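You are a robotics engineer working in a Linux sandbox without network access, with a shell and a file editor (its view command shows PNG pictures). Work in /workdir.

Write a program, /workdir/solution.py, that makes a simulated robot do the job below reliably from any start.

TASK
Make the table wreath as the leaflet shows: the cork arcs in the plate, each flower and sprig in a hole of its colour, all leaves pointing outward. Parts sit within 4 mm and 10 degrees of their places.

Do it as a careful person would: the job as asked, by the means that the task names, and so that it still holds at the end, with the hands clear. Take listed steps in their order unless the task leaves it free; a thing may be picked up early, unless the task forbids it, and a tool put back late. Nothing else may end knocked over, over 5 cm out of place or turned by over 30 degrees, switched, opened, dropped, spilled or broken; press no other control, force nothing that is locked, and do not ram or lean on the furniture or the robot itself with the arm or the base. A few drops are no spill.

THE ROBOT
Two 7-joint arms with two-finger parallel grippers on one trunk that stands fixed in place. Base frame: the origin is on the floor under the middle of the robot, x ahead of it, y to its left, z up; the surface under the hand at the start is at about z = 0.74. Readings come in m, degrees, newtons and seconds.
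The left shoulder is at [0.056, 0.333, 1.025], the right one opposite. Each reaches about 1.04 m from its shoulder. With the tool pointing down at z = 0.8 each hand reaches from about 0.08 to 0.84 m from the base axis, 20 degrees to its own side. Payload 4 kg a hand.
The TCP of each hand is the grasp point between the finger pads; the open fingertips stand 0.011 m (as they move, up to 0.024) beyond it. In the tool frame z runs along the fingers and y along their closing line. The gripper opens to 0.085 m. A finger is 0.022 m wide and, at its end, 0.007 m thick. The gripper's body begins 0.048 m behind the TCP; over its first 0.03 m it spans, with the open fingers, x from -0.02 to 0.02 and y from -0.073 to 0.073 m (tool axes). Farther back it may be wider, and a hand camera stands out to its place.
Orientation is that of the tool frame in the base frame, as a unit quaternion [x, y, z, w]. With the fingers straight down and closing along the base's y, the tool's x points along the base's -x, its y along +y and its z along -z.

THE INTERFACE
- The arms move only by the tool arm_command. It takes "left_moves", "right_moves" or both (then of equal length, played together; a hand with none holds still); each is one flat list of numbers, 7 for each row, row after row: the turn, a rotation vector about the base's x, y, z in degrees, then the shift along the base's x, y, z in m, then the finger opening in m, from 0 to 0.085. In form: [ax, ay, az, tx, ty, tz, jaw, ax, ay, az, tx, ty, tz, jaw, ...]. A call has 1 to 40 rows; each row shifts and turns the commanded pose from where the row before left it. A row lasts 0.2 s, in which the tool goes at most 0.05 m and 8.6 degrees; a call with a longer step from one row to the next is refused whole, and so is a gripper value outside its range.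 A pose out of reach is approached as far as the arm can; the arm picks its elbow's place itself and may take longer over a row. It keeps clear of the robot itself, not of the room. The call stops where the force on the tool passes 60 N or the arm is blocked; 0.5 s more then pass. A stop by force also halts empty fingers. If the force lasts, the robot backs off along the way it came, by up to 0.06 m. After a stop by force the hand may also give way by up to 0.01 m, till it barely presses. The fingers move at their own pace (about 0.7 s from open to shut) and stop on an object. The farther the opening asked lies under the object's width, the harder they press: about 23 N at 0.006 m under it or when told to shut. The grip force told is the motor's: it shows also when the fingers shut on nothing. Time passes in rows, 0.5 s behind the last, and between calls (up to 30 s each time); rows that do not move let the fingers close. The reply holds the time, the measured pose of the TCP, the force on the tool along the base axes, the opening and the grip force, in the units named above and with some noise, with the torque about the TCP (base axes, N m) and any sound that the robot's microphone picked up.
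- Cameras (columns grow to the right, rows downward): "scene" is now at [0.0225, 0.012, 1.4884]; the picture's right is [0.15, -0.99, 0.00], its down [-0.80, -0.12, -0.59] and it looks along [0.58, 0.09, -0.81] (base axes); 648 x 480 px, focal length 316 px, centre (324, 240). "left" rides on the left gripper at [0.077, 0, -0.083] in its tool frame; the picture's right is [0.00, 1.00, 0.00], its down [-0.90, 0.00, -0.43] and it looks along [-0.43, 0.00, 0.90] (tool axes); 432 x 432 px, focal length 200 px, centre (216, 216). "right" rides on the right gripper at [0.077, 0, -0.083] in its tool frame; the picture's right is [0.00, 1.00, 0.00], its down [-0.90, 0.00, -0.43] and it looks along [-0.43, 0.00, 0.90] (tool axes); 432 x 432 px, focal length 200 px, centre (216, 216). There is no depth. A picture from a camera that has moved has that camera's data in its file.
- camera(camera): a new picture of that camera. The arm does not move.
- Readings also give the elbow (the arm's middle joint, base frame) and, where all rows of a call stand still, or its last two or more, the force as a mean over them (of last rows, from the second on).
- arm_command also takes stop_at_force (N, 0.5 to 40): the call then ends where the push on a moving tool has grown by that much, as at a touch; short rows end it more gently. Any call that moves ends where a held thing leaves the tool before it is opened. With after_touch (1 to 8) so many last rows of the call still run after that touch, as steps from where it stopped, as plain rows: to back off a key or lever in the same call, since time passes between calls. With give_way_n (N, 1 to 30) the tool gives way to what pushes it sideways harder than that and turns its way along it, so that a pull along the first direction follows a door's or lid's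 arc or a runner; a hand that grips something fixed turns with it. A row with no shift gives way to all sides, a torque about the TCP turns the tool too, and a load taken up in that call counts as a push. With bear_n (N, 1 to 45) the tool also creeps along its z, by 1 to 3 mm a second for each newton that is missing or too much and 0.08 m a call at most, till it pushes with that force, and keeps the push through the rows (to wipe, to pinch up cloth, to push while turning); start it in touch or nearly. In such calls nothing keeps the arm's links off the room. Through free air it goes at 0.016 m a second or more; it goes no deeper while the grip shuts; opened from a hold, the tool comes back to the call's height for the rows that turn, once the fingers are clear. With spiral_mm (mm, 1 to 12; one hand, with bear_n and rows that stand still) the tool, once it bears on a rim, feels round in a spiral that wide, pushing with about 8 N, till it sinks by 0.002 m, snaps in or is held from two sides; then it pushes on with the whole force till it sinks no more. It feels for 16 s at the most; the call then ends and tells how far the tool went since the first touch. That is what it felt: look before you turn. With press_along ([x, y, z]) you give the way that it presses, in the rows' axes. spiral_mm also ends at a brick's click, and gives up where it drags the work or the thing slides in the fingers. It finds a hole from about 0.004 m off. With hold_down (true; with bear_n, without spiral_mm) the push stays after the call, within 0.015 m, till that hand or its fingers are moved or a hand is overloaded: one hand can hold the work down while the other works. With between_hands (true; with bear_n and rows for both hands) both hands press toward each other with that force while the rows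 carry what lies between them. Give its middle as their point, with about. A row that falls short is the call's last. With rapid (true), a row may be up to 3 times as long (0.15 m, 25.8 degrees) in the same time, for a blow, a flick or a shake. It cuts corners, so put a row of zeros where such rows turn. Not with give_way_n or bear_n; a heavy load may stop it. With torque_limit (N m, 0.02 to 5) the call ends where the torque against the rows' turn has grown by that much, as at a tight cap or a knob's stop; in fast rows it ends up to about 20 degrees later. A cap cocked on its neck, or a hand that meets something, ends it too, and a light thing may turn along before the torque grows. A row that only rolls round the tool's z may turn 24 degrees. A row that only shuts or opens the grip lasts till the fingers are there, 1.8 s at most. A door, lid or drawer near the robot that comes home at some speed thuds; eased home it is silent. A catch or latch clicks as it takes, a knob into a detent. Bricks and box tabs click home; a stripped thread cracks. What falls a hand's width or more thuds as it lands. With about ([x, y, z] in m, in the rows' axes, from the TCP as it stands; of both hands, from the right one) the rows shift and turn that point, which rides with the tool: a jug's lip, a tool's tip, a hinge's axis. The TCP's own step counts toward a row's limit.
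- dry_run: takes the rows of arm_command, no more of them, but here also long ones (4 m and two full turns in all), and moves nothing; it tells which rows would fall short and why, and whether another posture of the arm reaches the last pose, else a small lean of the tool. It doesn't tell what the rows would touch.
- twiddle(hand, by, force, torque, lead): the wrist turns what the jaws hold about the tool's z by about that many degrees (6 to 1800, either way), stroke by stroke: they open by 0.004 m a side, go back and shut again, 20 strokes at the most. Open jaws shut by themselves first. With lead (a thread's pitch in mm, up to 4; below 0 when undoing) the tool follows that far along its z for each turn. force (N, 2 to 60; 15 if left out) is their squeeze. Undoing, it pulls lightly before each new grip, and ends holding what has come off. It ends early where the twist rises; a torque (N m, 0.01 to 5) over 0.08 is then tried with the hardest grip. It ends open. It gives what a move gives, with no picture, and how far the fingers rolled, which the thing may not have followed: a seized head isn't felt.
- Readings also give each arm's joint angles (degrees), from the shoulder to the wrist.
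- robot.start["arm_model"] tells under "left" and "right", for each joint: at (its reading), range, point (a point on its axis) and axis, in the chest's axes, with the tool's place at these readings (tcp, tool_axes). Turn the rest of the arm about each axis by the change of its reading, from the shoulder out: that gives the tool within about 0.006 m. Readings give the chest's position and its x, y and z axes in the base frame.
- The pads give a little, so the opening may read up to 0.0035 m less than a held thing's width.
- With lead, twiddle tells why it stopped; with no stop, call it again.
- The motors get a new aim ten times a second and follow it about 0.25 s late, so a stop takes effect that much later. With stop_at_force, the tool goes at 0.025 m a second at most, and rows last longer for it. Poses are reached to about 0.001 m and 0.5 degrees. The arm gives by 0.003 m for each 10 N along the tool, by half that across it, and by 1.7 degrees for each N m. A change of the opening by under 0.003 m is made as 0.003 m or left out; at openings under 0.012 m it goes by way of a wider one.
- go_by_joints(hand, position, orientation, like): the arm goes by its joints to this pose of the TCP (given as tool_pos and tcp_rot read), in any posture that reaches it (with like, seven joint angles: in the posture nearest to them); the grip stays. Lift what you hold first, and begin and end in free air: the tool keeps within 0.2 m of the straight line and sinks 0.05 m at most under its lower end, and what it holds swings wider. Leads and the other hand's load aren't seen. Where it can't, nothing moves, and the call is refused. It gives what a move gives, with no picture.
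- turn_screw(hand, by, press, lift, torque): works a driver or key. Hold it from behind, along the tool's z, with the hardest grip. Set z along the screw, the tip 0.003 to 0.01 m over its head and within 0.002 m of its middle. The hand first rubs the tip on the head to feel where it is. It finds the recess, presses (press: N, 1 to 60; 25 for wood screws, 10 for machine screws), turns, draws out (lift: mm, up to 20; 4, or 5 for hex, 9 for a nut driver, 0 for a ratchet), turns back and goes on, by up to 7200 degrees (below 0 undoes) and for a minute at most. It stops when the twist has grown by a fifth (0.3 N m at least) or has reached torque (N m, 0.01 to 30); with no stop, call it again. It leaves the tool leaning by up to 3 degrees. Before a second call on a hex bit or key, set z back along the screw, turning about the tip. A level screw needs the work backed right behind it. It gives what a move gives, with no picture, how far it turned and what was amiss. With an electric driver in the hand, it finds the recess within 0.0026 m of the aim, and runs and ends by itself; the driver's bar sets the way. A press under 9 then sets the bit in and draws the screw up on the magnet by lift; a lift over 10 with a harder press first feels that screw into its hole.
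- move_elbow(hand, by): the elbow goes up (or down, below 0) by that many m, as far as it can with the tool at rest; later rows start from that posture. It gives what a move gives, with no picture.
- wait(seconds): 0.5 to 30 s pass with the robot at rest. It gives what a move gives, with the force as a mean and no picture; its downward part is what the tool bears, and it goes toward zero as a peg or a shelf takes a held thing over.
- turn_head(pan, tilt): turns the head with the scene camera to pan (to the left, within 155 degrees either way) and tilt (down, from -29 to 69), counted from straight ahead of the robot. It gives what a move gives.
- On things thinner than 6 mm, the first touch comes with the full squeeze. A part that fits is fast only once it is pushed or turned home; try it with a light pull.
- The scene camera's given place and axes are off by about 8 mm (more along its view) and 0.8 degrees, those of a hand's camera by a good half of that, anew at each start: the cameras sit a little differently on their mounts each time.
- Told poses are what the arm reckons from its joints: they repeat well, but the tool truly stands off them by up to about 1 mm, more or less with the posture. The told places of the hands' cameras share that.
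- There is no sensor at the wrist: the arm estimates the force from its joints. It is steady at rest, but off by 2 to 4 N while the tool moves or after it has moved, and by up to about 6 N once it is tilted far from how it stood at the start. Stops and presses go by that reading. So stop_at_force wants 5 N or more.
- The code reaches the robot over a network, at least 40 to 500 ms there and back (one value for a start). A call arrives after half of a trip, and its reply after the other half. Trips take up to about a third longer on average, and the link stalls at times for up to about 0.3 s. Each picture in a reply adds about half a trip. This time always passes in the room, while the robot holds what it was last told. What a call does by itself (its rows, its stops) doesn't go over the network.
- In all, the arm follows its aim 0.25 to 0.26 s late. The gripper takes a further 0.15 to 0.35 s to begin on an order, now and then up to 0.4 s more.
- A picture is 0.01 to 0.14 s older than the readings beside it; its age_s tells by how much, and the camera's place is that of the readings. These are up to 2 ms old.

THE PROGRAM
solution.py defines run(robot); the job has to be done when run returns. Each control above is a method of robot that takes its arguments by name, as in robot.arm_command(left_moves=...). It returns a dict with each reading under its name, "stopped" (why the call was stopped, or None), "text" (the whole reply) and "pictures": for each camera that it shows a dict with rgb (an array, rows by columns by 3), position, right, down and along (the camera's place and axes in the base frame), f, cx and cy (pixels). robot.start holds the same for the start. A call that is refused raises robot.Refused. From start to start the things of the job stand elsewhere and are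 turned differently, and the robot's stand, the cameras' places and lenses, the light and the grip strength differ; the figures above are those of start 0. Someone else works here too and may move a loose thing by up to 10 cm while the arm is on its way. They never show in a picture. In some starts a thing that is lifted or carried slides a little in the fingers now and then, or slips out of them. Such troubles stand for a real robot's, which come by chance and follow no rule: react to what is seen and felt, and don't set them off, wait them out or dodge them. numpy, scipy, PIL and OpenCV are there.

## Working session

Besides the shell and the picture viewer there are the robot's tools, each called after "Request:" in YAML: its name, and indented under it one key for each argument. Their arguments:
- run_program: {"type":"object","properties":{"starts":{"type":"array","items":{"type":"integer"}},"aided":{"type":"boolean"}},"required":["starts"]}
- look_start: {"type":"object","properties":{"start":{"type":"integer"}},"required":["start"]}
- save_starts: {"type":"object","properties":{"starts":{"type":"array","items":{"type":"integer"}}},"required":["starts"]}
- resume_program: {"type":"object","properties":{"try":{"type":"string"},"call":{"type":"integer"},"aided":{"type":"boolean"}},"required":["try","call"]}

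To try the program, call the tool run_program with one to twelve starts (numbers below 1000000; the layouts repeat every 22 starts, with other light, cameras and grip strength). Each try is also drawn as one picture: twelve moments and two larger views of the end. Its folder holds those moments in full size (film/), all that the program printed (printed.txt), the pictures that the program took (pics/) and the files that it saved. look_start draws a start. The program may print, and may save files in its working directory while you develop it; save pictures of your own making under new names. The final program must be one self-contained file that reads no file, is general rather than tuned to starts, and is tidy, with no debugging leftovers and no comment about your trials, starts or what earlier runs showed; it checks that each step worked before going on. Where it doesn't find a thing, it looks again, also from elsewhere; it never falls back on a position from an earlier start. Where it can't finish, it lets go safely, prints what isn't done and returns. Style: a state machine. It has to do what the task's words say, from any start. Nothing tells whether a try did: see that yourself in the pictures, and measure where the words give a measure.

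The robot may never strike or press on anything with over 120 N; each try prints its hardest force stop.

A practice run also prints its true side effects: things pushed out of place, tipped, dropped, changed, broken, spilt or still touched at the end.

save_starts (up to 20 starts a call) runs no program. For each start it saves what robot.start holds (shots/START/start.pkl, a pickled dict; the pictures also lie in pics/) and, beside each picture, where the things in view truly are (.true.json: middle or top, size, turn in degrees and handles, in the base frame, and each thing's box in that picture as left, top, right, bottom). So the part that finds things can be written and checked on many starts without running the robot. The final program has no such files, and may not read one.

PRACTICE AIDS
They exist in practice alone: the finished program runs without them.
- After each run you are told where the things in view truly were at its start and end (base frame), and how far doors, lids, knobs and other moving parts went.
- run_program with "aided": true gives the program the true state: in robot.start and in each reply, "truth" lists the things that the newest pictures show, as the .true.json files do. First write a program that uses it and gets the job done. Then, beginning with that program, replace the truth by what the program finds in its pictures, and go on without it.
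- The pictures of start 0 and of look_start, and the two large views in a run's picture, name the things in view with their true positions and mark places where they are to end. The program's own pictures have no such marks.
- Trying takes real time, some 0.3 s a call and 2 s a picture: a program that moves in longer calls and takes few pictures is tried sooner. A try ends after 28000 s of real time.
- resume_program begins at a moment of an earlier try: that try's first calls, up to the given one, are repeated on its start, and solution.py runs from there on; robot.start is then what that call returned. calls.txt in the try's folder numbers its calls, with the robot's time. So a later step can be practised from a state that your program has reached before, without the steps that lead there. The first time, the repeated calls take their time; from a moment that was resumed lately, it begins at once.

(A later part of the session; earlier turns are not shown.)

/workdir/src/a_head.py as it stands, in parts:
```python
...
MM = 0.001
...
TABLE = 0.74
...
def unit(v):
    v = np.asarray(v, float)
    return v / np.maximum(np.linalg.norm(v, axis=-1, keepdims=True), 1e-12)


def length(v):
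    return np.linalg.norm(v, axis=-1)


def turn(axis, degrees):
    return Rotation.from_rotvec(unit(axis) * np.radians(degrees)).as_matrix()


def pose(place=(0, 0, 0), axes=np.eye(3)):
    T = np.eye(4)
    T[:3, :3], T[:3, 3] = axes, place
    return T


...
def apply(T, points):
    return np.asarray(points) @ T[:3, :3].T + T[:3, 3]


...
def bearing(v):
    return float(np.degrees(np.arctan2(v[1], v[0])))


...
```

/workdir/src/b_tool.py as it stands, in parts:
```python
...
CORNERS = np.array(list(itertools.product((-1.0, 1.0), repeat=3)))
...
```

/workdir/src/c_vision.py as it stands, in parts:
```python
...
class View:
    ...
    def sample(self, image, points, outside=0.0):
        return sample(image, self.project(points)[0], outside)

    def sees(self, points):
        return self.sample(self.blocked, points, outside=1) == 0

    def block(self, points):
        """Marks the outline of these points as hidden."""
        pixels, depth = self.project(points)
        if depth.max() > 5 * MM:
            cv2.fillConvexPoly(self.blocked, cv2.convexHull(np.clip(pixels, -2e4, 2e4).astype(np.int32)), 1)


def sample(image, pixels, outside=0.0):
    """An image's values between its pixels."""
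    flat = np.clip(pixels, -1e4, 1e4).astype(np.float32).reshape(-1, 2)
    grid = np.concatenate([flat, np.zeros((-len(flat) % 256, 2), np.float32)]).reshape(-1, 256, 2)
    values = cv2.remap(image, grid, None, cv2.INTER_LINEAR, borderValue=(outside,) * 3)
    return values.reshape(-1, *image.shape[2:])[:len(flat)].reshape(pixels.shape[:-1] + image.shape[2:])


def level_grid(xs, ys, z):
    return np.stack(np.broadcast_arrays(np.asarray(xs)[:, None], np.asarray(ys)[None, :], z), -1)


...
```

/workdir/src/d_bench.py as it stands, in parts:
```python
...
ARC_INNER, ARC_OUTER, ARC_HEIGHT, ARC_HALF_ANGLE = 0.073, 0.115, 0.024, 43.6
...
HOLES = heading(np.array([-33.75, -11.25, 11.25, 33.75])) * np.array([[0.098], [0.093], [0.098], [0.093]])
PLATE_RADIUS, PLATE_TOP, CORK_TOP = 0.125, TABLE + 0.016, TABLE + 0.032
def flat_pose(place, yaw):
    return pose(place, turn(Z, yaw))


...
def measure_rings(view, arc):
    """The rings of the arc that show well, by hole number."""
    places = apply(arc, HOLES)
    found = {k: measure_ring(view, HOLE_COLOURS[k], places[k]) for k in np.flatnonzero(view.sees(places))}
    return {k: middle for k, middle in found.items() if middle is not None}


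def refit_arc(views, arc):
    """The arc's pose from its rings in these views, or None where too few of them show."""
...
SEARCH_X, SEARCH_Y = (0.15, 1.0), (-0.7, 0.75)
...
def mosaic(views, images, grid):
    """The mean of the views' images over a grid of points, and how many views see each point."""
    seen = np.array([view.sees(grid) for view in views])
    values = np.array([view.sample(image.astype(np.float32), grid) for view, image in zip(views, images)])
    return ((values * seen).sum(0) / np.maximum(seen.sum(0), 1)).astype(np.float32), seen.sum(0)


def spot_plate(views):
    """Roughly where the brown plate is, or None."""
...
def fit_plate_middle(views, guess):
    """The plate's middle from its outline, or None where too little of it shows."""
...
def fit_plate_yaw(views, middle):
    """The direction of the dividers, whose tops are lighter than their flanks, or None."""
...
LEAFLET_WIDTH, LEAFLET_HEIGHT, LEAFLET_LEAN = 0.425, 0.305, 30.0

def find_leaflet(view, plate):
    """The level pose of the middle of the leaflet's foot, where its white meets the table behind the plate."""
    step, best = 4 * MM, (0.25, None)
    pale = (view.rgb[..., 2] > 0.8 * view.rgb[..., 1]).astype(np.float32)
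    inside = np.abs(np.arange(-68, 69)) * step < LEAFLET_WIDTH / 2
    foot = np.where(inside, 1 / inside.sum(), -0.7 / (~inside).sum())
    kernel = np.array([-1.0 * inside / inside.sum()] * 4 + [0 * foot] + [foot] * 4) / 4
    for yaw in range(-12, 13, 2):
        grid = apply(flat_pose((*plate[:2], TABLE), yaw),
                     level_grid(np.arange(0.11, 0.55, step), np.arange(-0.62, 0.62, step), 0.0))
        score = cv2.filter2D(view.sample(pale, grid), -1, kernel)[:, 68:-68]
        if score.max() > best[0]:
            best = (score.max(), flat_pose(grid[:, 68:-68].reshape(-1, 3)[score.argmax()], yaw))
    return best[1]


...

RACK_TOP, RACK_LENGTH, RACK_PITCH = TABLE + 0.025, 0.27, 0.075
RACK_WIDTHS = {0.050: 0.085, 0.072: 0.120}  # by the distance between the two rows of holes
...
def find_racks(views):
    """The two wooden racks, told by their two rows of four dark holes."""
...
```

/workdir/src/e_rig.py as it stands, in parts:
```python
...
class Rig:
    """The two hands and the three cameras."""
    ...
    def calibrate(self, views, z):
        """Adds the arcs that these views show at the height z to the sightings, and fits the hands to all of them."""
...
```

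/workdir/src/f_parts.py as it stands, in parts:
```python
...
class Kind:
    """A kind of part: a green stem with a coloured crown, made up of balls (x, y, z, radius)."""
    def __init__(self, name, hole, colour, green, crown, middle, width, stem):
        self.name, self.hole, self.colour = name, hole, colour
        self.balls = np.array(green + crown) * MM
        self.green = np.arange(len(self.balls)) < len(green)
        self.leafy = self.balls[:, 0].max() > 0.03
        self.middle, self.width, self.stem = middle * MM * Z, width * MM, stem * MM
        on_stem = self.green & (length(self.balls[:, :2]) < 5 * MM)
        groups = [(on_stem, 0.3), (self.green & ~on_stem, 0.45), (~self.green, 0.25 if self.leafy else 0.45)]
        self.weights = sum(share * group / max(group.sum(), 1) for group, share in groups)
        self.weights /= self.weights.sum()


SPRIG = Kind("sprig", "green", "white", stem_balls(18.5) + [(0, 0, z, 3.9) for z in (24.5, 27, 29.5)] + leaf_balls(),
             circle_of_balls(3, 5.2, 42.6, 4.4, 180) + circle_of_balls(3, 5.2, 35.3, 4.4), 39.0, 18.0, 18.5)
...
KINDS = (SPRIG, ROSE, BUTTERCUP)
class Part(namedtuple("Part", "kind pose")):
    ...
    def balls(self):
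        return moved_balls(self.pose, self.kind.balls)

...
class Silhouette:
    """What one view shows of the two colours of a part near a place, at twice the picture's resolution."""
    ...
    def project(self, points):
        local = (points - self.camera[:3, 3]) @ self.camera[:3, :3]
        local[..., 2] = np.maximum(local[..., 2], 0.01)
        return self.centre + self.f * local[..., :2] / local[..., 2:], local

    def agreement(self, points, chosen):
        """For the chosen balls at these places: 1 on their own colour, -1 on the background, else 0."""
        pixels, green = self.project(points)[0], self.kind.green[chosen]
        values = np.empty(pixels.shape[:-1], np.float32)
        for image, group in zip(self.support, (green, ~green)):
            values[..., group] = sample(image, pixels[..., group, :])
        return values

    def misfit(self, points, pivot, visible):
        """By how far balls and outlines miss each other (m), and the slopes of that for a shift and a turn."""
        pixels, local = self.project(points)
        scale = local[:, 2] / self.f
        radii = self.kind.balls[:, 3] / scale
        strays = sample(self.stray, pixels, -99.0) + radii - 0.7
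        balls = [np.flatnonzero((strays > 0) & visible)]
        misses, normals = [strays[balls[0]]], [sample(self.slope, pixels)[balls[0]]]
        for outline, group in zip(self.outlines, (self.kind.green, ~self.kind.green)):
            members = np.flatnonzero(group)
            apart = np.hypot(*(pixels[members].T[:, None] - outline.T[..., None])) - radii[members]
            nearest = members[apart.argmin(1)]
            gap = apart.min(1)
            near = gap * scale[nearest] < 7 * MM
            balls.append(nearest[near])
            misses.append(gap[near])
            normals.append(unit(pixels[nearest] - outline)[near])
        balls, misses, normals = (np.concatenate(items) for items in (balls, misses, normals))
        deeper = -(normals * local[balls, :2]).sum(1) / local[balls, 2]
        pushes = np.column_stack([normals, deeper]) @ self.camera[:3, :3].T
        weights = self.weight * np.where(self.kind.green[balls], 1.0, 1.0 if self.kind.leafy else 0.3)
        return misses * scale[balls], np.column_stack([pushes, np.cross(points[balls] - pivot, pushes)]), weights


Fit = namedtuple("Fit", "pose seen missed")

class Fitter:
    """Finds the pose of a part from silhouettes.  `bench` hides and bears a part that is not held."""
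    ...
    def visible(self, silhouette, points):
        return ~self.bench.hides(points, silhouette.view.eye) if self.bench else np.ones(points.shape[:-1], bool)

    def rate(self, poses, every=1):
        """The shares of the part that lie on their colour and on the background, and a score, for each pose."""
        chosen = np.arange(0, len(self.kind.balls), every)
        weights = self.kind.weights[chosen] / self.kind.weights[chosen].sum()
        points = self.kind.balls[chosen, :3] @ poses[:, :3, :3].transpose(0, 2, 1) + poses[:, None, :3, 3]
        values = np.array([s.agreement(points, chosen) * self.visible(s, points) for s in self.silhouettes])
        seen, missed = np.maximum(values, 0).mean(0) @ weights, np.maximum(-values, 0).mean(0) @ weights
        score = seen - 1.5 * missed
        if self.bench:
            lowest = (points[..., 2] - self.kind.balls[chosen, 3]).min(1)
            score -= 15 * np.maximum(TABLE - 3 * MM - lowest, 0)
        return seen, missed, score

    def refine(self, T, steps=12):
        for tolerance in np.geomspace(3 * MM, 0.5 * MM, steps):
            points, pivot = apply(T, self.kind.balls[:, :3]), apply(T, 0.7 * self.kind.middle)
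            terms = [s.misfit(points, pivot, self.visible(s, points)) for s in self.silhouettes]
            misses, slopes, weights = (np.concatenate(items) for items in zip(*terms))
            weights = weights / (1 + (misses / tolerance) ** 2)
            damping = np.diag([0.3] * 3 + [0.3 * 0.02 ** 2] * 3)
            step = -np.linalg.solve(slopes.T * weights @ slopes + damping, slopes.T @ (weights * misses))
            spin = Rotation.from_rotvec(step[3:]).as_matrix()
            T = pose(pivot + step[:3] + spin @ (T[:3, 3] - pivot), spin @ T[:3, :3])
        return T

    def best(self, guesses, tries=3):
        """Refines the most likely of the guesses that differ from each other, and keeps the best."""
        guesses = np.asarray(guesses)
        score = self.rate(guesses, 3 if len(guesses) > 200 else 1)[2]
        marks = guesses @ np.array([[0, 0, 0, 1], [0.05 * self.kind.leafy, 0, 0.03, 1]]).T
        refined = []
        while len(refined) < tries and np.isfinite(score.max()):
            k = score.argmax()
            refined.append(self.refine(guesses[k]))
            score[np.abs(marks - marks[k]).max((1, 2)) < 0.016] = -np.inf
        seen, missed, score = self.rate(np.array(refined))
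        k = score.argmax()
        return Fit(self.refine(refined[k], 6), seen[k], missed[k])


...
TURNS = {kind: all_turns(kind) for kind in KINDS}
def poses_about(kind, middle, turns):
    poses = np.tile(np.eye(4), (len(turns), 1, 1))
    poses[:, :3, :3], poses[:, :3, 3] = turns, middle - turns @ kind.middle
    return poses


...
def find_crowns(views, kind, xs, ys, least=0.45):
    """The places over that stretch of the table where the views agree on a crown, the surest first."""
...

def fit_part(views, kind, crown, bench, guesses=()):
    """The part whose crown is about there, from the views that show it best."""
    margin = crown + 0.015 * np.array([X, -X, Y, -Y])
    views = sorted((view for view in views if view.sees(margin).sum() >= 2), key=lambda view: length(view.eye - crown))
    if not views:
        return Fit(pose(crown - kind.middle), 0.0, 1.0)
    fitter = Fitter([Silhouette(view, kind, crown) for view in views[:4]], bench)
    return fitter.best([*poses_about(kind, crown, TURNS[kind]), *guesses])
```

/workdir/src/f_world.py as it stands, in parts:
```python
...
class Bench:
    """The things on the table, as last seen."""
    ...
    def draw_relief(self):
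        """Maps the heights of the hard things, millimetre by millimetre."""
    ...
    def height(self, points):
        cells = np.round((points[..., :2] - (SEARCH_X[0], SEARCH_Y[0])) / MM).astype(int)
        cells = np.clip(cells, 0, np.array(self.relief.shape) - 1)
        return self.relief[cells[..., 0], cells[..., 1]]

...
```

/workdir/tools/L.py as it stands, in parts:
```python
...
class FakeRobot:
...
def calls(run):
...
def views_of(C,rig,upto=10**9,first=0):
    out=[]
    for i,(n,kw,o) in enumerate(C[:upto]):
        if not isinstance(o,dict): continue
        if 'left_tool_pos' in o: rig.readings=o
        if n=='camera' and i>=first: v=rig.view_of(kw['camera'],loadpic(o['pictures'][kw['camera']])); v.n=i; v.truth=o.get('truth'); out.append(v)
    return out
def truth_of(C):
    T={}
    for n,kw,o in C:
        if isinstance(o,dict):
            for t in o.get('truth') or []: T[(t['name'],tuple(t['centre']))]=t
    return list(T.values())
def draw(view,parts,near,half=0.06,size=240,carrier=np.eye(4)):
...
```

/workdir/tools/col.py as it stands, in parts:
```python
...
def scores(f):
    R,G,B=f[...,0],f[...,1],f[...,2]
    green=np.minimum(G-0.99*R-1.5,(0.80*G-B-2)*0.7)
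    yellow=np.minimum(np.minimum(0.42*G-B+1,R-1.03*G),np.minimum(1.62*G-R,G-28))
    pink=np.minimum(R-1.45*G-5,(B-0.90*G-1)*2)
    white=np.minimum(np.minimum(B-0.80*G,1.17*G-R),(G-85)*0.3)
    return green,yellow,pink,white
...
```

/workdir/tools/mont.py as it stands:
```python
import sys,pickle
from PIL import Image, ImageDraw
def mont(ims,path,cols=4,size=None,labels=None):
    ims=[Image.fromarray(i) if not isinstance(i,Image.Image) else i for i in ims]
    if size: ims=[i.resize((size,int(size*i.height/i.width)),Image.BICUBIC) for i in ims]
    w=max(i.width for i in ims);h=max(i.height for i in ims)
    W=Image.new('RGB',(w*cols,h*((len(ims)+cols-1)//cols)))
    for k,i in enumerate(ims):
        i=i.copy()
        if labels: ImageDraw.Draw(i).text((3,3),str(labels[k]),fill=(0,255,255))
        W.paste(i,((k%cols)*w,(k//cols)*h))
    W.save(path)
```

View /workdir/tmp/a.png

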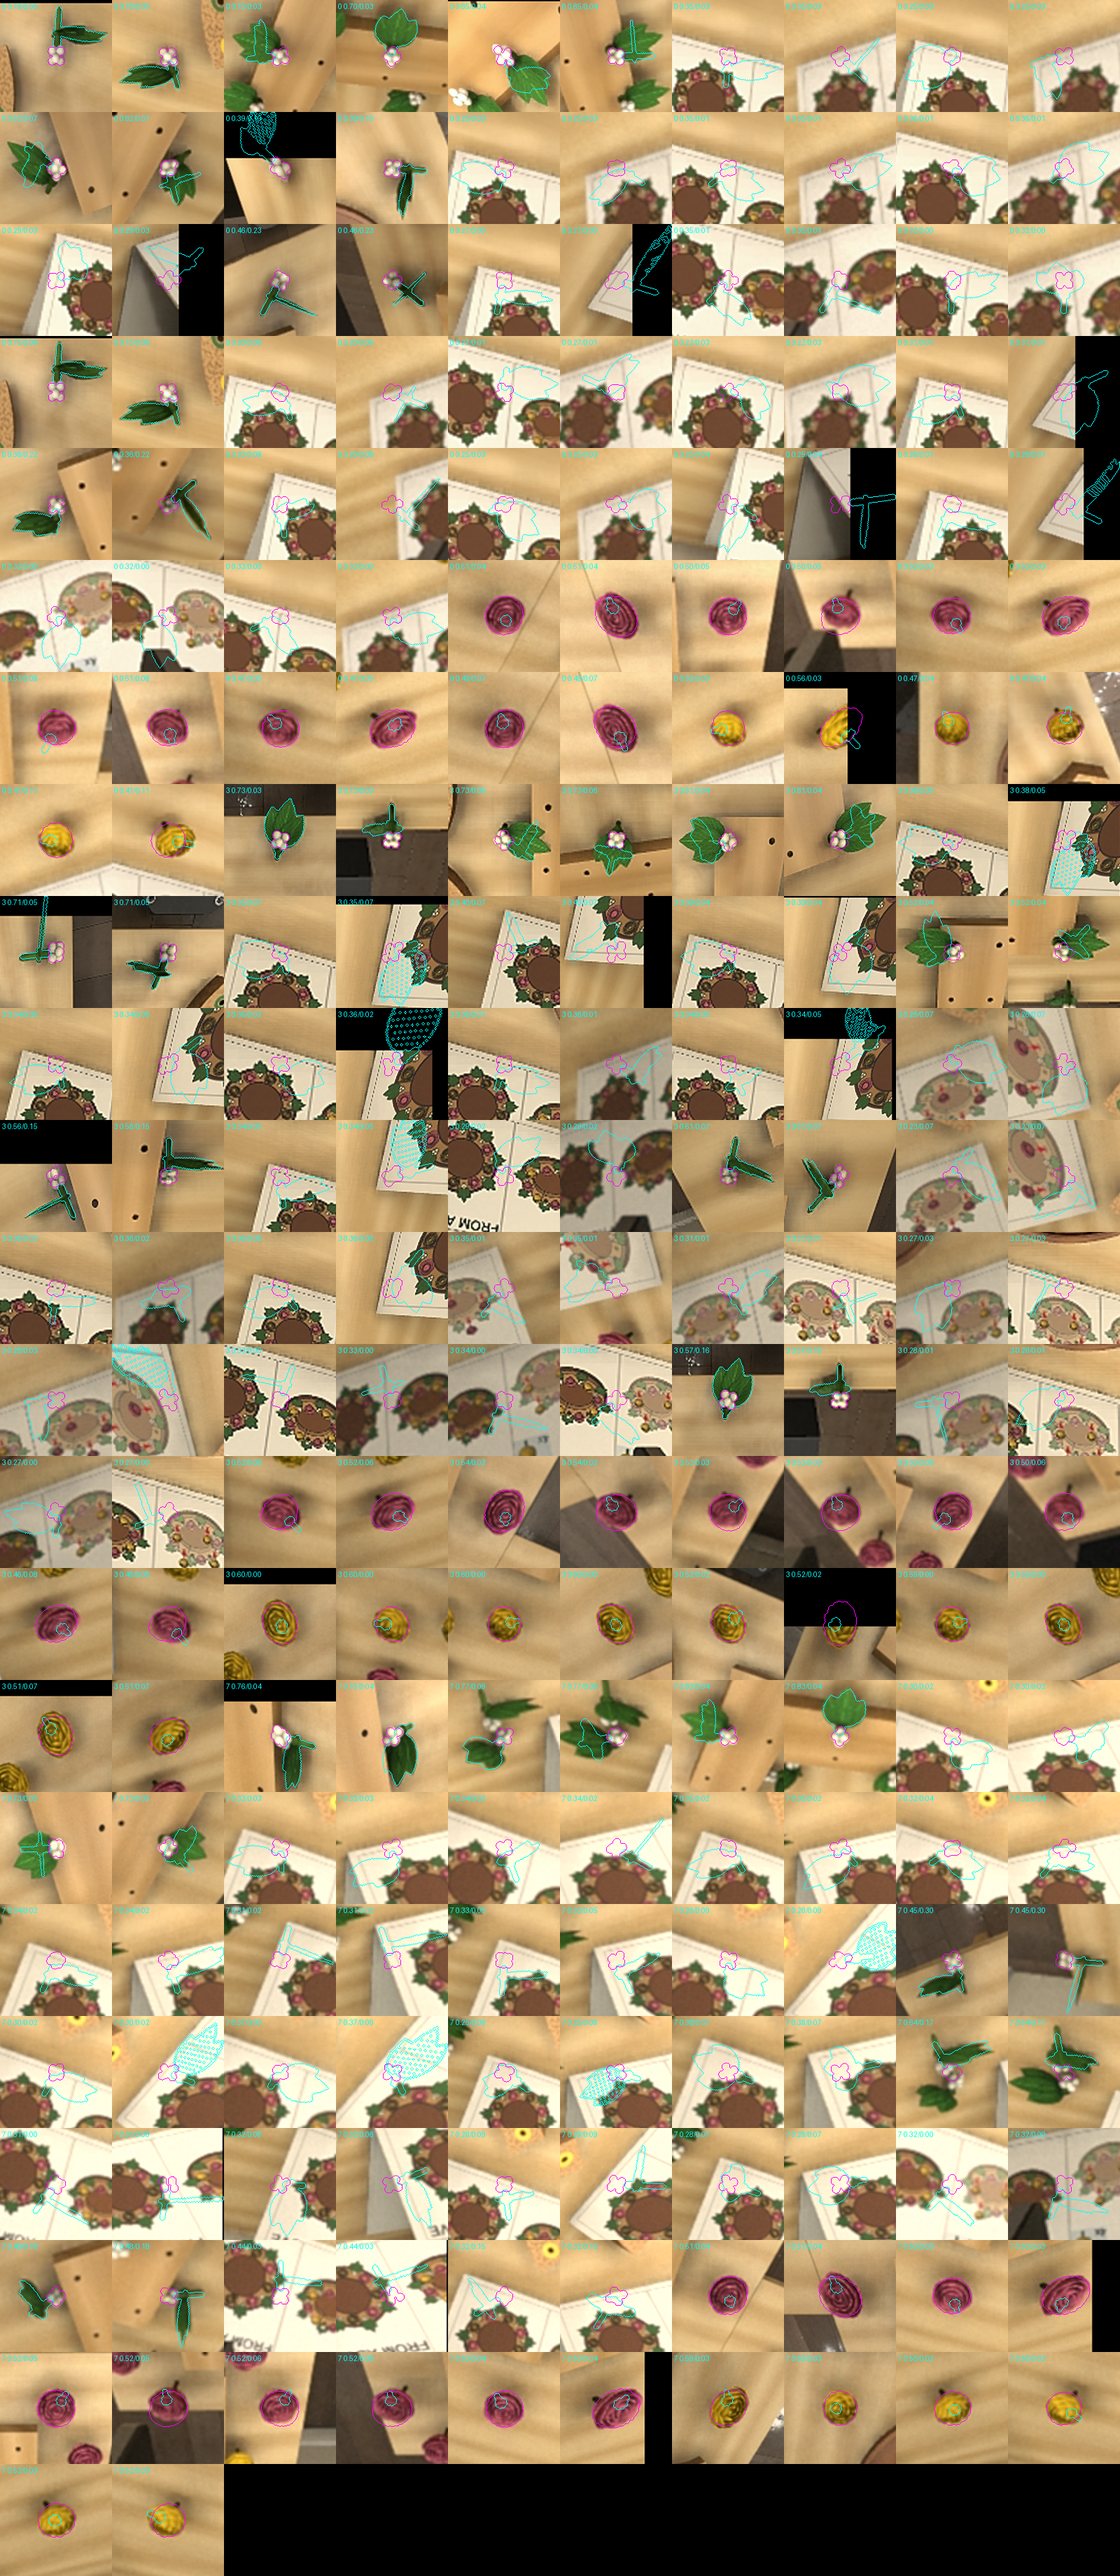

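```bash
cd /workdir && python3 - <<'E'
s=open('/workdir/src/f_parts.py').read()
a=s.index("        on_stem = self.green &"); b=s.index("SPRIG = Kind(")
s=s[:a]+'''        self.on_leaf = self.green & (self.balls[:, 3] < 1.4 * MM)
        areas = [(self.green & ~self.on_leaf, 200 if self.leafy else 350), (self.on_leaf, 1700), (~self.green, 400)]
        self.areas = sum(area * group / max(group.sum(), 1) for group, area in areas)


'''+s[b:]
a=s.index("    def agreement(self"); b=s.index("    def misfit(self")
s=s[:a]+'''    def agreement(self, points, chosen):
        """For the chosen balls at these places: 1 on their own colour, -1 on the background, else 0."""
        pixels, green = self.project(points)[0], self.kind.green[chosen]
        values = np.empty(pixels.shape[:-1], np.float32)
        for image, group in zip(self.support, (green, ~green)):
            values[..., group] = sample(image, pixels[..., group, :])
        return values

    def overlap(self, points, visible):
        """For green and crown, the areas (mm^2) that the balls cover: in all, of their colour, of the background."""
        pixels, local = self.project(points)
        radii = self.kind.balls[:, 3] * self.f / local[:, 2]
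        areas = []
        for image, group in zip(self.support, (self.kind.green, ~self.kind.green)):
            drawn = np.zeros(image.shape, np.uint8)
            for (u, v), radius in zip(np.clip(pixels, -1e3, 3e3)[group & visible], radii[group & visible]):
                cv2.circle(drawn, (int(8 * u), int(8 * v)), int(8 * radius), 1, -1, shift=3)
            if (group & visible & self.kind.on_leaf).sum() > 3:
                gap = np.ones((1 + 2 * int(1.6 * radii[self.kind.on_leaf].max()),) * 2)
                drawn = cv2.morphologyEx(drawn, cv2.MORPH_CLOSE, gap)
            values = image[drawn > 0]
            areas.append([len(values), values[values > 0].sum(), -values[values < 0].sum()])
        return np.array(areas) * (local[:, 2].mean() / self.f / MM) ** 2

'''+s[b:]
s=s.replace('''        weights = self.weight * np.where(self.kind.green[balls], 1.0, 1.0 if self.kind.leafy else 0.3)
        return misses * scale[balls], np.column_stack([pushes, np.cross(points[balls] - pivot, pushes)]), weights
''','''        sharp = self.kind.green[balls] | self.kind.leafy
        twists = np.cross(points[balls] - pivot, pushes) * sharp[:, None]
        return misses * scale[balls], np.column_stack([pushes, twists]), self.weight * np.where(sharp, 1.0, 0.4)
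''')
a=s.index("    def rate(self"); b=s.index("    def refine(self")
s=s[:a]+'''    def likelihood(self, poses, points, radii):
        """A bonus for standing upright, less a penalty for floating or for sinking into the table."""
        if not self.bench:
            return 0.0
        bottoms = points[..., 2] - radii
        sunk = np.maximum(TABLE - 3 * MM - bottoms.min(-1), 0)
        afloat = np.maximum((bottoms - self.bench.height(points)).min(-1) - 6 * MM, 0)
        return 25.0 * (poses[..., 2, 2] > np.cos(np.radians(8))) - 15 * sunk / MM - 5 * afloat / MM

    def glance(self, poses):
        """Rough scores for many poses."""
        kind = self.kind
        chosen = np.arange(0, len(kind.balls), 3 if len(poses) > 500 else 1)
        points = kind.balls[chosen, :3] @ poses[:, :3, :3].transpose(0, 2, 1) + poses[:, None, :3, 3]
        score = 0
        for silhouette in self.silhouettes:
            values = silhouette.agreement(points, chosen) * self.visible(silhouette, points)
            facing = np.abs((unit(silhouette.camera[:3, 3] - poses[:, :3, 3]) * poses[:, :3, 2]).sum(1, keepdims=True))
            shown = np.where(kind.on_leaf[chosen], np.maximum(facing, 0.15), np.sqrt(1.1 - facing ** 2))
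            score = score + (values * np.where(kind.green[chosen], shown, 1)) @ kind.areas[chosen]
        return score * len(kind.balls) / len(chosen) / len(self.silhouettes) + self.likelihood(
            poses, points, kind.balls[chosen, 3])

    def judge(self, T):
        points = apply(T, self.kind.balls[:, :3])
        areas = np.mean([s.overlap(points, self.visible(s, points)) for s in self.silhouettes], 0)
        total, seen, missed = areas.sum(0)
        score = (areas[:, 1] - areas[:, 2]) @ ((1, 1.5) if self.kind.leafy else (2, 0.5))
        return Fit(T, score + self.likelihood(T, points, self.kind.balls[:, 3]), seen / max(total, 1),
                   missed / max(total, 1), areas[0, 1])

'''+s[b:]
s=s.replace('Fit = namedtuple("Fit", "pose seen missed")','Fit = namedtuple("Fit", "pose score seen missed green_area")')
s=s.replace("apply(T, 0.7 * self.kind.middle)","apply(T, self.kind.middle)")
s=s.replace("        score = self.rate(guesses, 3 if len(guesses) > 200 else 1)[2]\n","        score = self.glance(guesses)\n")
s=s.replace('''        seen, missed, score = self.rate(np.array(refined))
        k = score.argmax()
        return Fit(self.refine(refined[k], 6), seen[k], missed[k])
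''','''        return max(map(self.judge, refined), key=lambda fit: fit.score)
''')
s=s.replace("def refine(self, T, steps=12):\n        for tolerance in np.geomspace(3 * MM, 0.5 * MM, steps):","def refine(self, T):\n        for tolerance in np.maximum(np.geomspace(3 * MM, 0.3 * MM, 15), 0.5 * MM):")
s=s.replace("def best(self, guesses, tries=3):","def best(self, guesses, tries=4):")
a=s.index("def fit_part(")
s=s[:a]+'''def fit_part(views, kind, crown, bench, guesses=()):
    """The part whose crown is about there, from the views that show it best; None where none fits."""
    margin = crown + 0.015 * np.array([X, -X, Y, -Y])
    views = [view for view in views if view.sees(margin).sum() >= 2]
    views.sort(key=lambda view: length(view.eye - crown) / view.sees(margin + 2 * (margin - crown)).mean().clip(0.3))
    if not views:
        return None
    fitter = Fitter([Silhouette(view, kind, crown) for view in views[:4]], bench)
    fit = fitter.best([*poses_about(kind, crown, TURNS[kind]), *guesses])
    print("fit", kind.name, crown.round(3), np.round(fit[1:], 2), round(Part(kind, fit.pose).tilt))  # DEV
    return Part(kind, fit.pose) if fit.seen > 0.35 and fit.missed < 0.5 * fit.seen else None


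def find_parts(views, kind, bench, xs, ys):
    """All parts of a kind that the views show over that stretch of the table."""
    parts = []
    for crown in find_crowns(views, kind, xs, ys):
        part = fit_part(views, kind, crown, bench)
        if part and all(length(part.middle - known.middle) > 0.7 * kind.width for known in parts):
            parts.append(part)
    return parts
'''
open('/workdir/src/f_parts.py','w').write(s)

s=open('/workdir/src/d_bench.py').read()
a=s.index("def find_leaflet("); b=s.index("RACK_TOP, RACK_LENGTH")
s=s[:a]+'''def find_leaflet(views, plate):
    """The level pose of the middle of the leaflet's foot, where its white meets the table behind the plate."""
    step, best = 4 * MM, (0.25, None)
    pale = [view.rgb[..., 2] > 0.8 * view.rgb[..., 1] for view in views]
    inside = np.abs(np.arange(-68, 69)) * step < LEAFLET_WIDTH / 2
    foot = np.where(inside, 1 / inside.sum(), -0.7 / (~inside).sum())
    kernel = np.array([-1.0 * inside / inside.sum()] * 3 + [0 * foot] + [foot] * 3) / 3
    for yaw in range(-14, 15, 2):
        grid = apply(flat_pose((*plate[:2], TABLE), yaw),
                     level_grid(np.arange(0.11, 0.55, step), np.arange(-0.62, 0.62, step), 0.0))
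        score = cv2.filter2D(mosaic(views, pale, grid)[0], -1, kernel)[:, 68:-68]
        if score.max() > best[0]:
            best = (score.max(), flat_pose(grid[:, 68:-68].reshape(-1, 3)[score.argmax()], yaw))
    return best[1]


def leaflet_balls(leaflet):
    up = turn(Y, LEAFLET_LEAN) @ Z
    face = [h * up + w * Y + 0.006 * X for h in np.linspace(0, LEAFLET_HEIGHT, 21)
            for w in np.linspace(-0.5, 0.5, 29) * LEAFLET_WIDTH]
    return np.pad(apply(leaflet, face), ((0, 0), (0, 1)), constant_values=0.012)


'''+s[b:]
open('/workdir/src/d_bench.py','w').write(s)
s=open('/workdir/src/c_vision.py').read()
s=s.replace('''            cv2.fillConvexPoly(self.blocked, cv2.convexHull(np.clip(pixels, -2e4, 2e4).astype(np.int32)), 1)
''','''            cv2.fillConvexPoly(self.blocked, cv2.convexHull(np.clip(pixels, -2e4, 2e4).astype(np.int32)), 1)

    def blank(self, balls):
        """Takes the colours of a printed sheet out of the picture, and marks it as hidden."""
        ahead = balls[self.project(balls[:, :3])[1] > 0.02, :3]
        if len(ahead):
            sheet = np.zeros_like(self.blocked)
            pixels = self.project(ahead[:, None] + 6 * MM * CORNERS)[0].reshape(-1, 2)
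            cv2.fillConvexPoly(sheet, cv2.convexHull(np.clip(pixels, -2e4, 2e4).astype(np.int32)), 1)
            self.blocked |= sheet
            for score in self.scores.values():
                score[sheet > 0] = -9
''')
open('/workdir/src/c_vision.py','w').write(s)
E
cat > tmp/t.py <<'E'
import sys,time; sys.path.insert(0,'/workdir/tools')
import L
from L import *
L.print=lambda *a:None
ims=[];lab=[]
for s in sys.argv[1:]:
    C=calls(f'009_start{s}'); rig=Rig(FakeRobot(C[0][2])); V=views_of(C,rig); tr=truth_of(C); scene,V=V[0],V[1:]
    rig.calibrate(V,TABLE+ARC_HEIGHT)
    b=Bench(); m=fit_plate_middle(V,spot_plate(V)); yaw=fit_plate_yaw(V,m); lf=find_leaflet(V,m); print(s,'plate',m,round(yaw,1),[(t['centre'],t['yaw']) for t in tr if 'plate' in t['name']],lf[:2,3],round(bearing(lf[:3,0])),len(rig.sighted_arcs))
    b.plate=flat_pose((*m[:2],CORK_TOP),yaw); b.leaflet=leaflet_balls(lf)
    for v in V: v.blank(b.leaflet)
    b.racks=find_racks(V); b.loose_arcs=[refit_arc(V,a) for a in rig.sighted_arcs]; b.draw_relief()
    print('  racks',[(r.pose[:2,3].round(3),round(bearing(r.pose[:3,0]))) for r in b.racks])
    for kind in KINDS:
        t0=time.time(); P=find_parts(V,kind,b,np.arange(*SEARCH_X,0.004),np.arange(*SEARCH_Y,0.004)); out=[]
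        for p in P:
            c=p.middle; mid=apply(p.pose,(0.0232,0,0.0235) if kind.leafy else (0,0,0.025))
            t=min([t for t in tr if kind.name in t['name']],key=lambda t:length(t['centre']-mid)); e=length(t['centre']-mid)
            out.append(f't{p.tilt:.0f}'+(f'={t["tilt"]} e{e*1e3:.0f}' if e<0.02 else f'@{c[0]:.2f},{c[1]:.2f}'))
            if (kind.leafy and e>0.02) or (e<0.02 and abs(p.tilt-t['tilt'])>15):
                vs=sorted((v for v in V if v.sees(c[None])[0]),key=lambda v:length(v.eye-c))[:2]
                for v in vs: ims.append(draw(v,[p],p.middle,size=130)); lab.append(f'{s} {p.tilt:.0f}')
        print('  ',kind.name,len(P),round(time.time()-t0,1),' | '.join(out))
mont(ims,'/workdir/tmp/a.png',cols=12,labels=lab)
E
python3 tmp/t.py 0 3 7 16 17 20
```

```text
0 plate [0.4734 0.1243 0.756 ] 0.0 [([0.475, 0.125, 0.748], -90.0)] [0.7366 0.2096] 2 4
  racks [(array([ 0.466, -0.219]), 0), (array([0.453, 0.454]), 1)]
   sprig 5 6.2 t83@0.66,-0.13 | t5@0.50,-0.19 | t5=4 e2 | t53@0.55,-0.27 | t87=78 e0
   rose 4 2.8 t45=0 e10 | t28=0 e8 | t40=0 e10 | t36=0 e11
   buttercup 4 2.4 t7=0 e3 | t7=0 e2 | t7=0 e2 | t92=90 e2
3 plate [ 0.5314 -0.0888  0.756 ] -2.6 [([0.533, -0.09, 0.748], 177.0)] [ 0.6967 -0.0671] 2 4Traceback (most recent call last):
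  File "/workdir/tmp/t.py", line 12, in <module>
    b.racks=find_racks(V); b.loose_arcs=[refit_arc(V,a) for a in rig.sighted_arcs]; b.draw_relief()
                                                                                    ~~~~~~~~~~~~~^^
  File "/workdir/src/f_world.py", line 26, in draw_relief
    shapes += [(apply(T, arc), T[2, 3]) for T in [*self.loose_arcs, *self.seated_arcs.values()]]
                ~~~~~^^^^^^^^
  File "/workdir/src/a_head.py", line 55, in apply
    return np.asarray(points) @ T[:3, :3].T + T[:3, 3]
                                ~^^^^^^^^
TypeError: 'NoneType' object is not subscriptable
```

View /workdir/tmp/a.png

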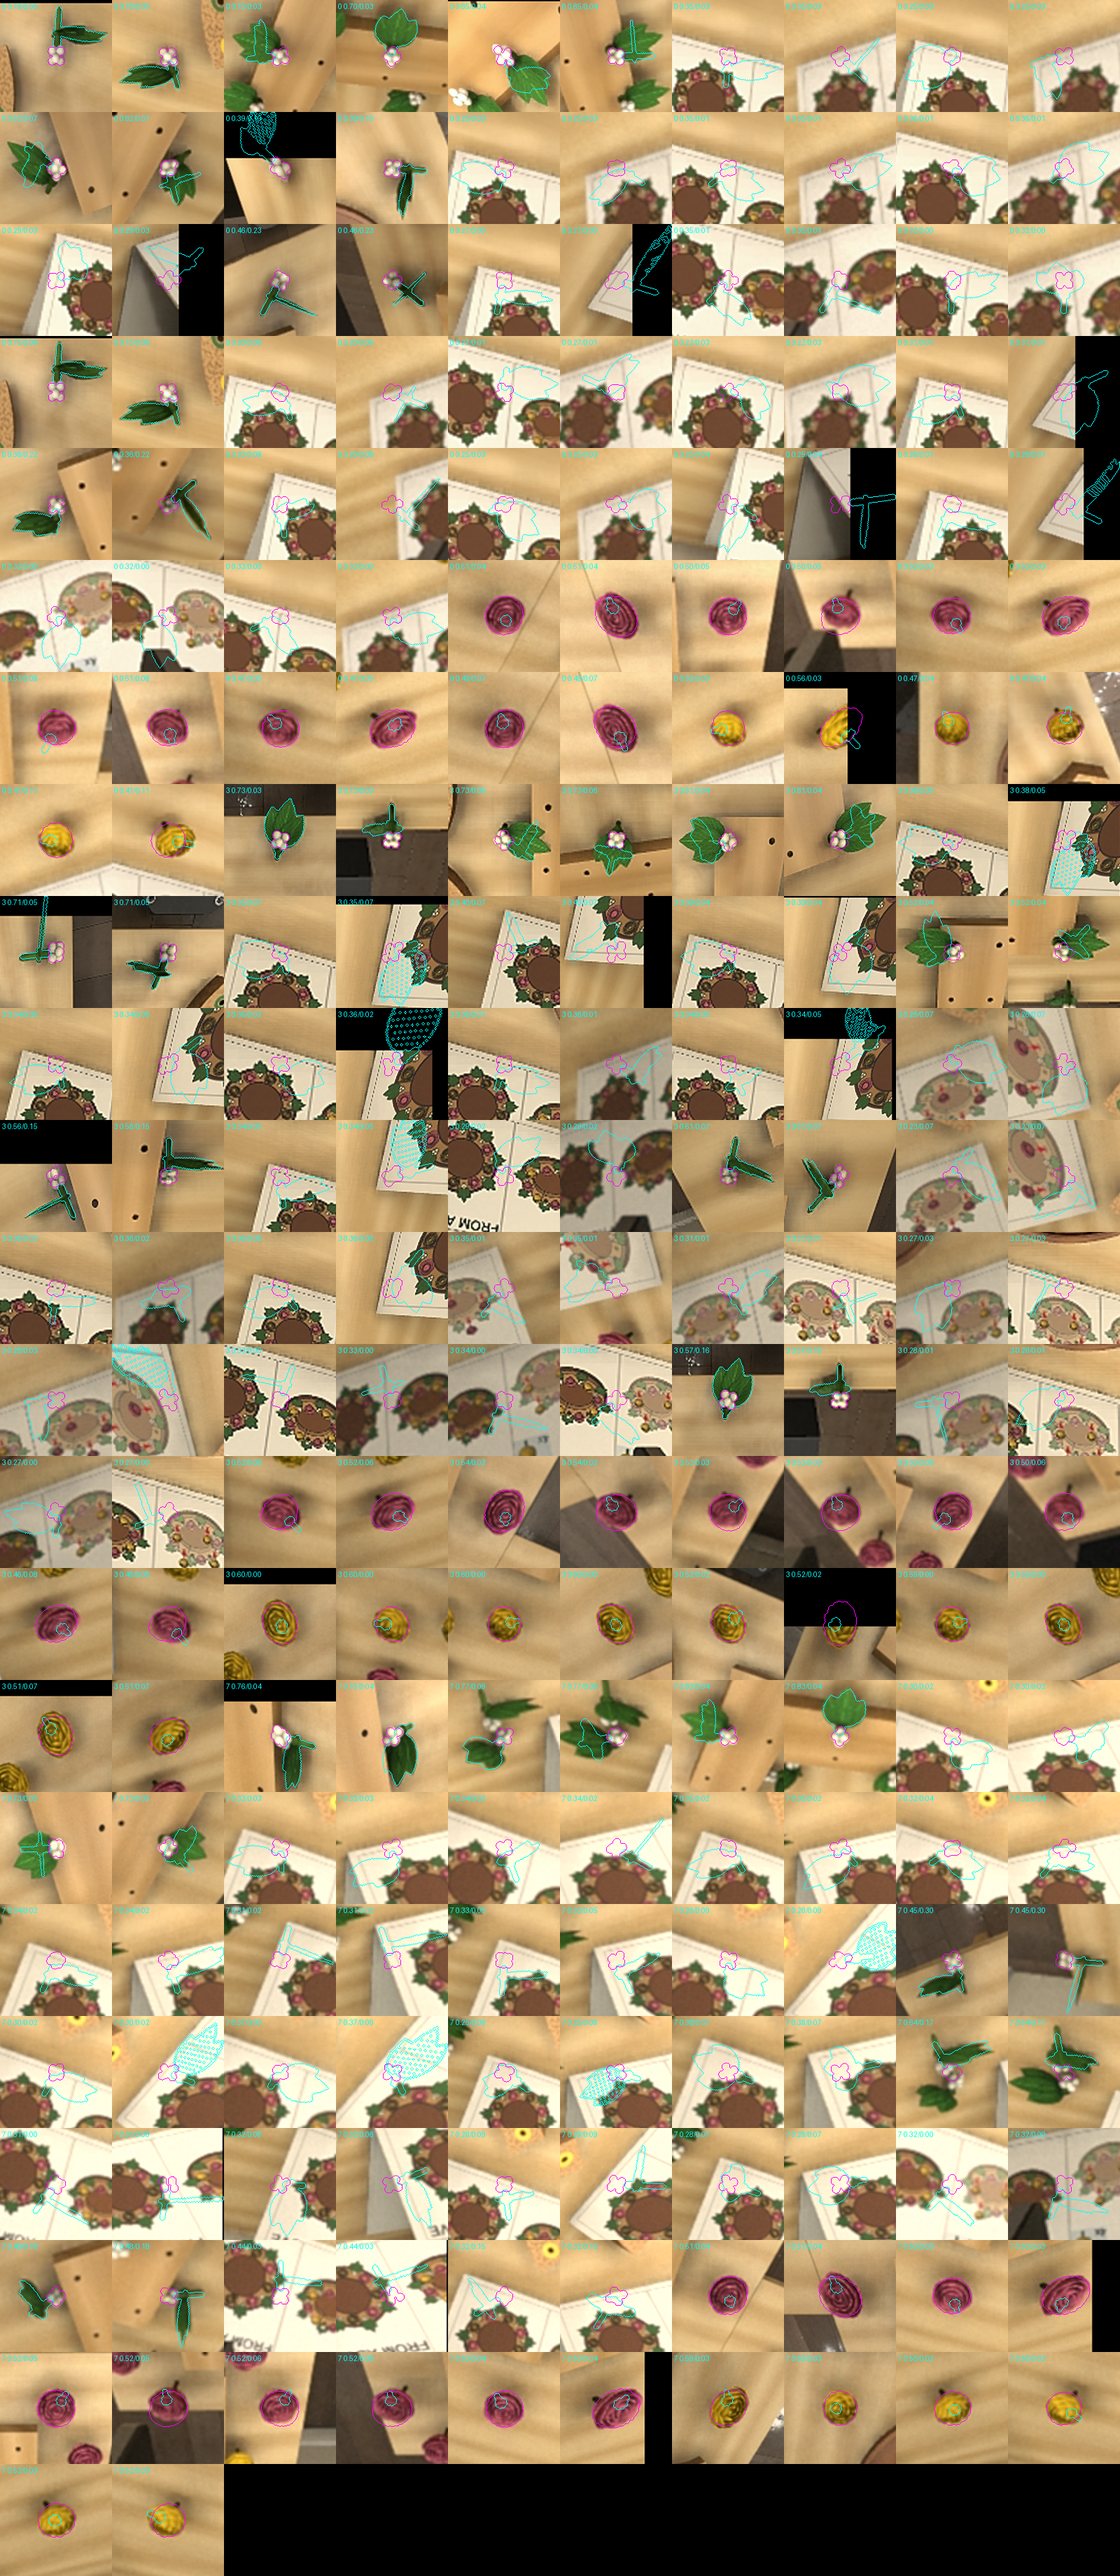

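```bash
cd /workdir && cat >> tools/L.py <<'E'
import os
if os.path.exists('/workdir/tmp/a.png'): os.remove('/workdir/tmp/a.png')
def masks(view,near,half=0.05,size=130):
    c,d=view.project(near); r=half*view.f/d; k=size/2/r; M=np.array([[k,0,size/2-k*c[0]],[0,k,size/2-k*c[1]]])
    im=cv2.warpAffine(view.rgb.clip(0,255).astype(np.uint8),M,(size,size),flags=cv2.INTER_CUBIC); o=im//3
    o[cv2.warpAffine(view.blocked,M,(size,size))>0]=(0,0,90)
    for n,col in (('white',(220,220,255)),('pink',(255,0,128)),('yellow',(255,255,0)),('green',(0,255,0))): o[cv2.warpAffine(view.scores[n],M,(size,size))>0]=col
    return [im,o]
E
cat > tmp/t.py <<'E'
import sys,time; sys.path.insert(0,'/workdir/tools')
from L import *
ims=[]
for s,pts in ((0,[(0.28,-0.18,.75),(0.37,-0.28,.75),(0.748,0.498,.77),(0.448,.566,.77)]),(7,[(0.30,-0.30,.75),(0.707,0.51,.77)]),(3,[(0.5,-0.48,.75),(0.752,.224,.77)])):
    C=calls(f'009_start{s}'); rig=Rig(FakeRobot(C[0][2])); V=views_of(C,rig)[1:]; rig.calibrate(V,TABLE+ARC_HEIGHT)
    for c in pts:
        c=np.array(c); vs=sorted((v for v in V if v.sees(c[None])[0]),key=lambda v:length(v.eye-c))[:3]
        while len(vs)<3: vs.append(vs[0])
        for v in vs: ims+=masks(v,c)
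    if s==3:
        for a in rig.sighted_arcs: print([ (v.n,k,((m-apply(a,HOLES[k]))*1e3)[:2].round(1).tolist()) for v in V for k,m in measure_rings(v,a).items()])
mont(ims,'/workdir/tmp/a.png',cols=12)
E
python3 tmp/t.py
```

```text
[(5, np.int64(0), [-6.9, 2.1]), (5, np.int64(1), [-7.2, 2.4]), (5, np.int64(2), [-7.4, 2.4]), (5, np.int64(3), [-7.7, 2.3]), (11, np.int64(0), [-6.8, 2.0]), (11, np.int64(1), [-6.8, 2.2]), (11, np.int64(2), [-7.0, 2.3]), (11, np.int64(3), [-7.3, 2.3]), (13, np.int64(0), [-6.3, 2.0]), (13, np.int64(1), [-6.6, 2.0]), (13, np.int64(2), [-7.0, 2.2]), (13, np.int64(3), [-7.3, 2.0]), (15, np.int64(0), [-6.5, 2.3]), (15, np.int64(1), [-6.7, 2.4]), (15, np.int64(2), [-7.0, 2.6]), (15, np.int64(3), [-7.2, 2.5]), (24, np.int64(0), [-6.5, 1.9]), (24, np.int64(1), [-7.0, 2.2]), (24, np.int64(2), [-7.0, 2.5]), (24, np.int64(3), [-7.0, 2.4])]
[(5, np.int64(0), [-14.6, 1.3]), (5, np.int64(3), [-14.0, 0.9]), (24, np.int64(1), [-14.1, 2.7])]
[(11, np.int64(1), [4.4, -1.2]), (11, np.int64(2), [5.5, -1.0]), (11, np.int64(3), [5.7, -0.5]), (18, np.int64(0), [6.3, -1.8]), (18, np.int64(1), [6.5, -1.8]), (18, np.int64(2), [6.8, -1.9]), (18, np.int64(3), [7.2, -1.6]), (24, np.int64(0), [6.5, -1.3]), (24, np.int64(1), [6.6, -1.3]), (24, np.int64(2), [6.7, -1.4]), (24, np.int64(3), [6.9, -1.4]), (26, np.int64(0), [6.8, -1.5]), (26, np.int64(1), [7.0, -1.7]), (26, np.int64(2), [7.1, -1.7]), (26, np.int64(3), [7.3, -1.7]), (28, np.int64(0), [6.5, -1.7]), (28, np.int64(1), [6.6, -1.9]), (28, np.int64(2), [6.7, -1.9]), (28, np.int64(3), [6.8, -1.9])]
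[(9, np.int64(2), [-4.2, 8.4]), (9, np.int64(3), [-3.7, 8.0]), (11, np.int64(0), [-5.1, 8.2]), (11, np.int64(1), [-5.1, 8.1]), (11, np.int64(2), [-5.1, 8.1]), (11, np.int64(3), [-5.4, 8.1]), (18, np.int64(0), [-3.3, 7.8]), (20, np.int64(2), [-2.9, 5.9]), (20, np.int64(3), [-2.7, 6.0]), (22, np.int64(1), [-1.1, 6.2]), (22, np.int64(2), [-0.9, 6.5]), (22, np.int64(3), [-0.9, 6.7]), (24, np.int64(1), [-4.2, 7.8]), (26, np.int64(1), [-3.7, 7.6]), (26, np.int64(2), [-3.3, 7.3]), (26, np.int64(3), [-3.5, 7.7]), (28, np.int64(1), [-4.2, 7.5]), (28, np.int64(2), [-3.8, 6.9]), (28, np.int64(3), [-3.9, 7.4])]
```

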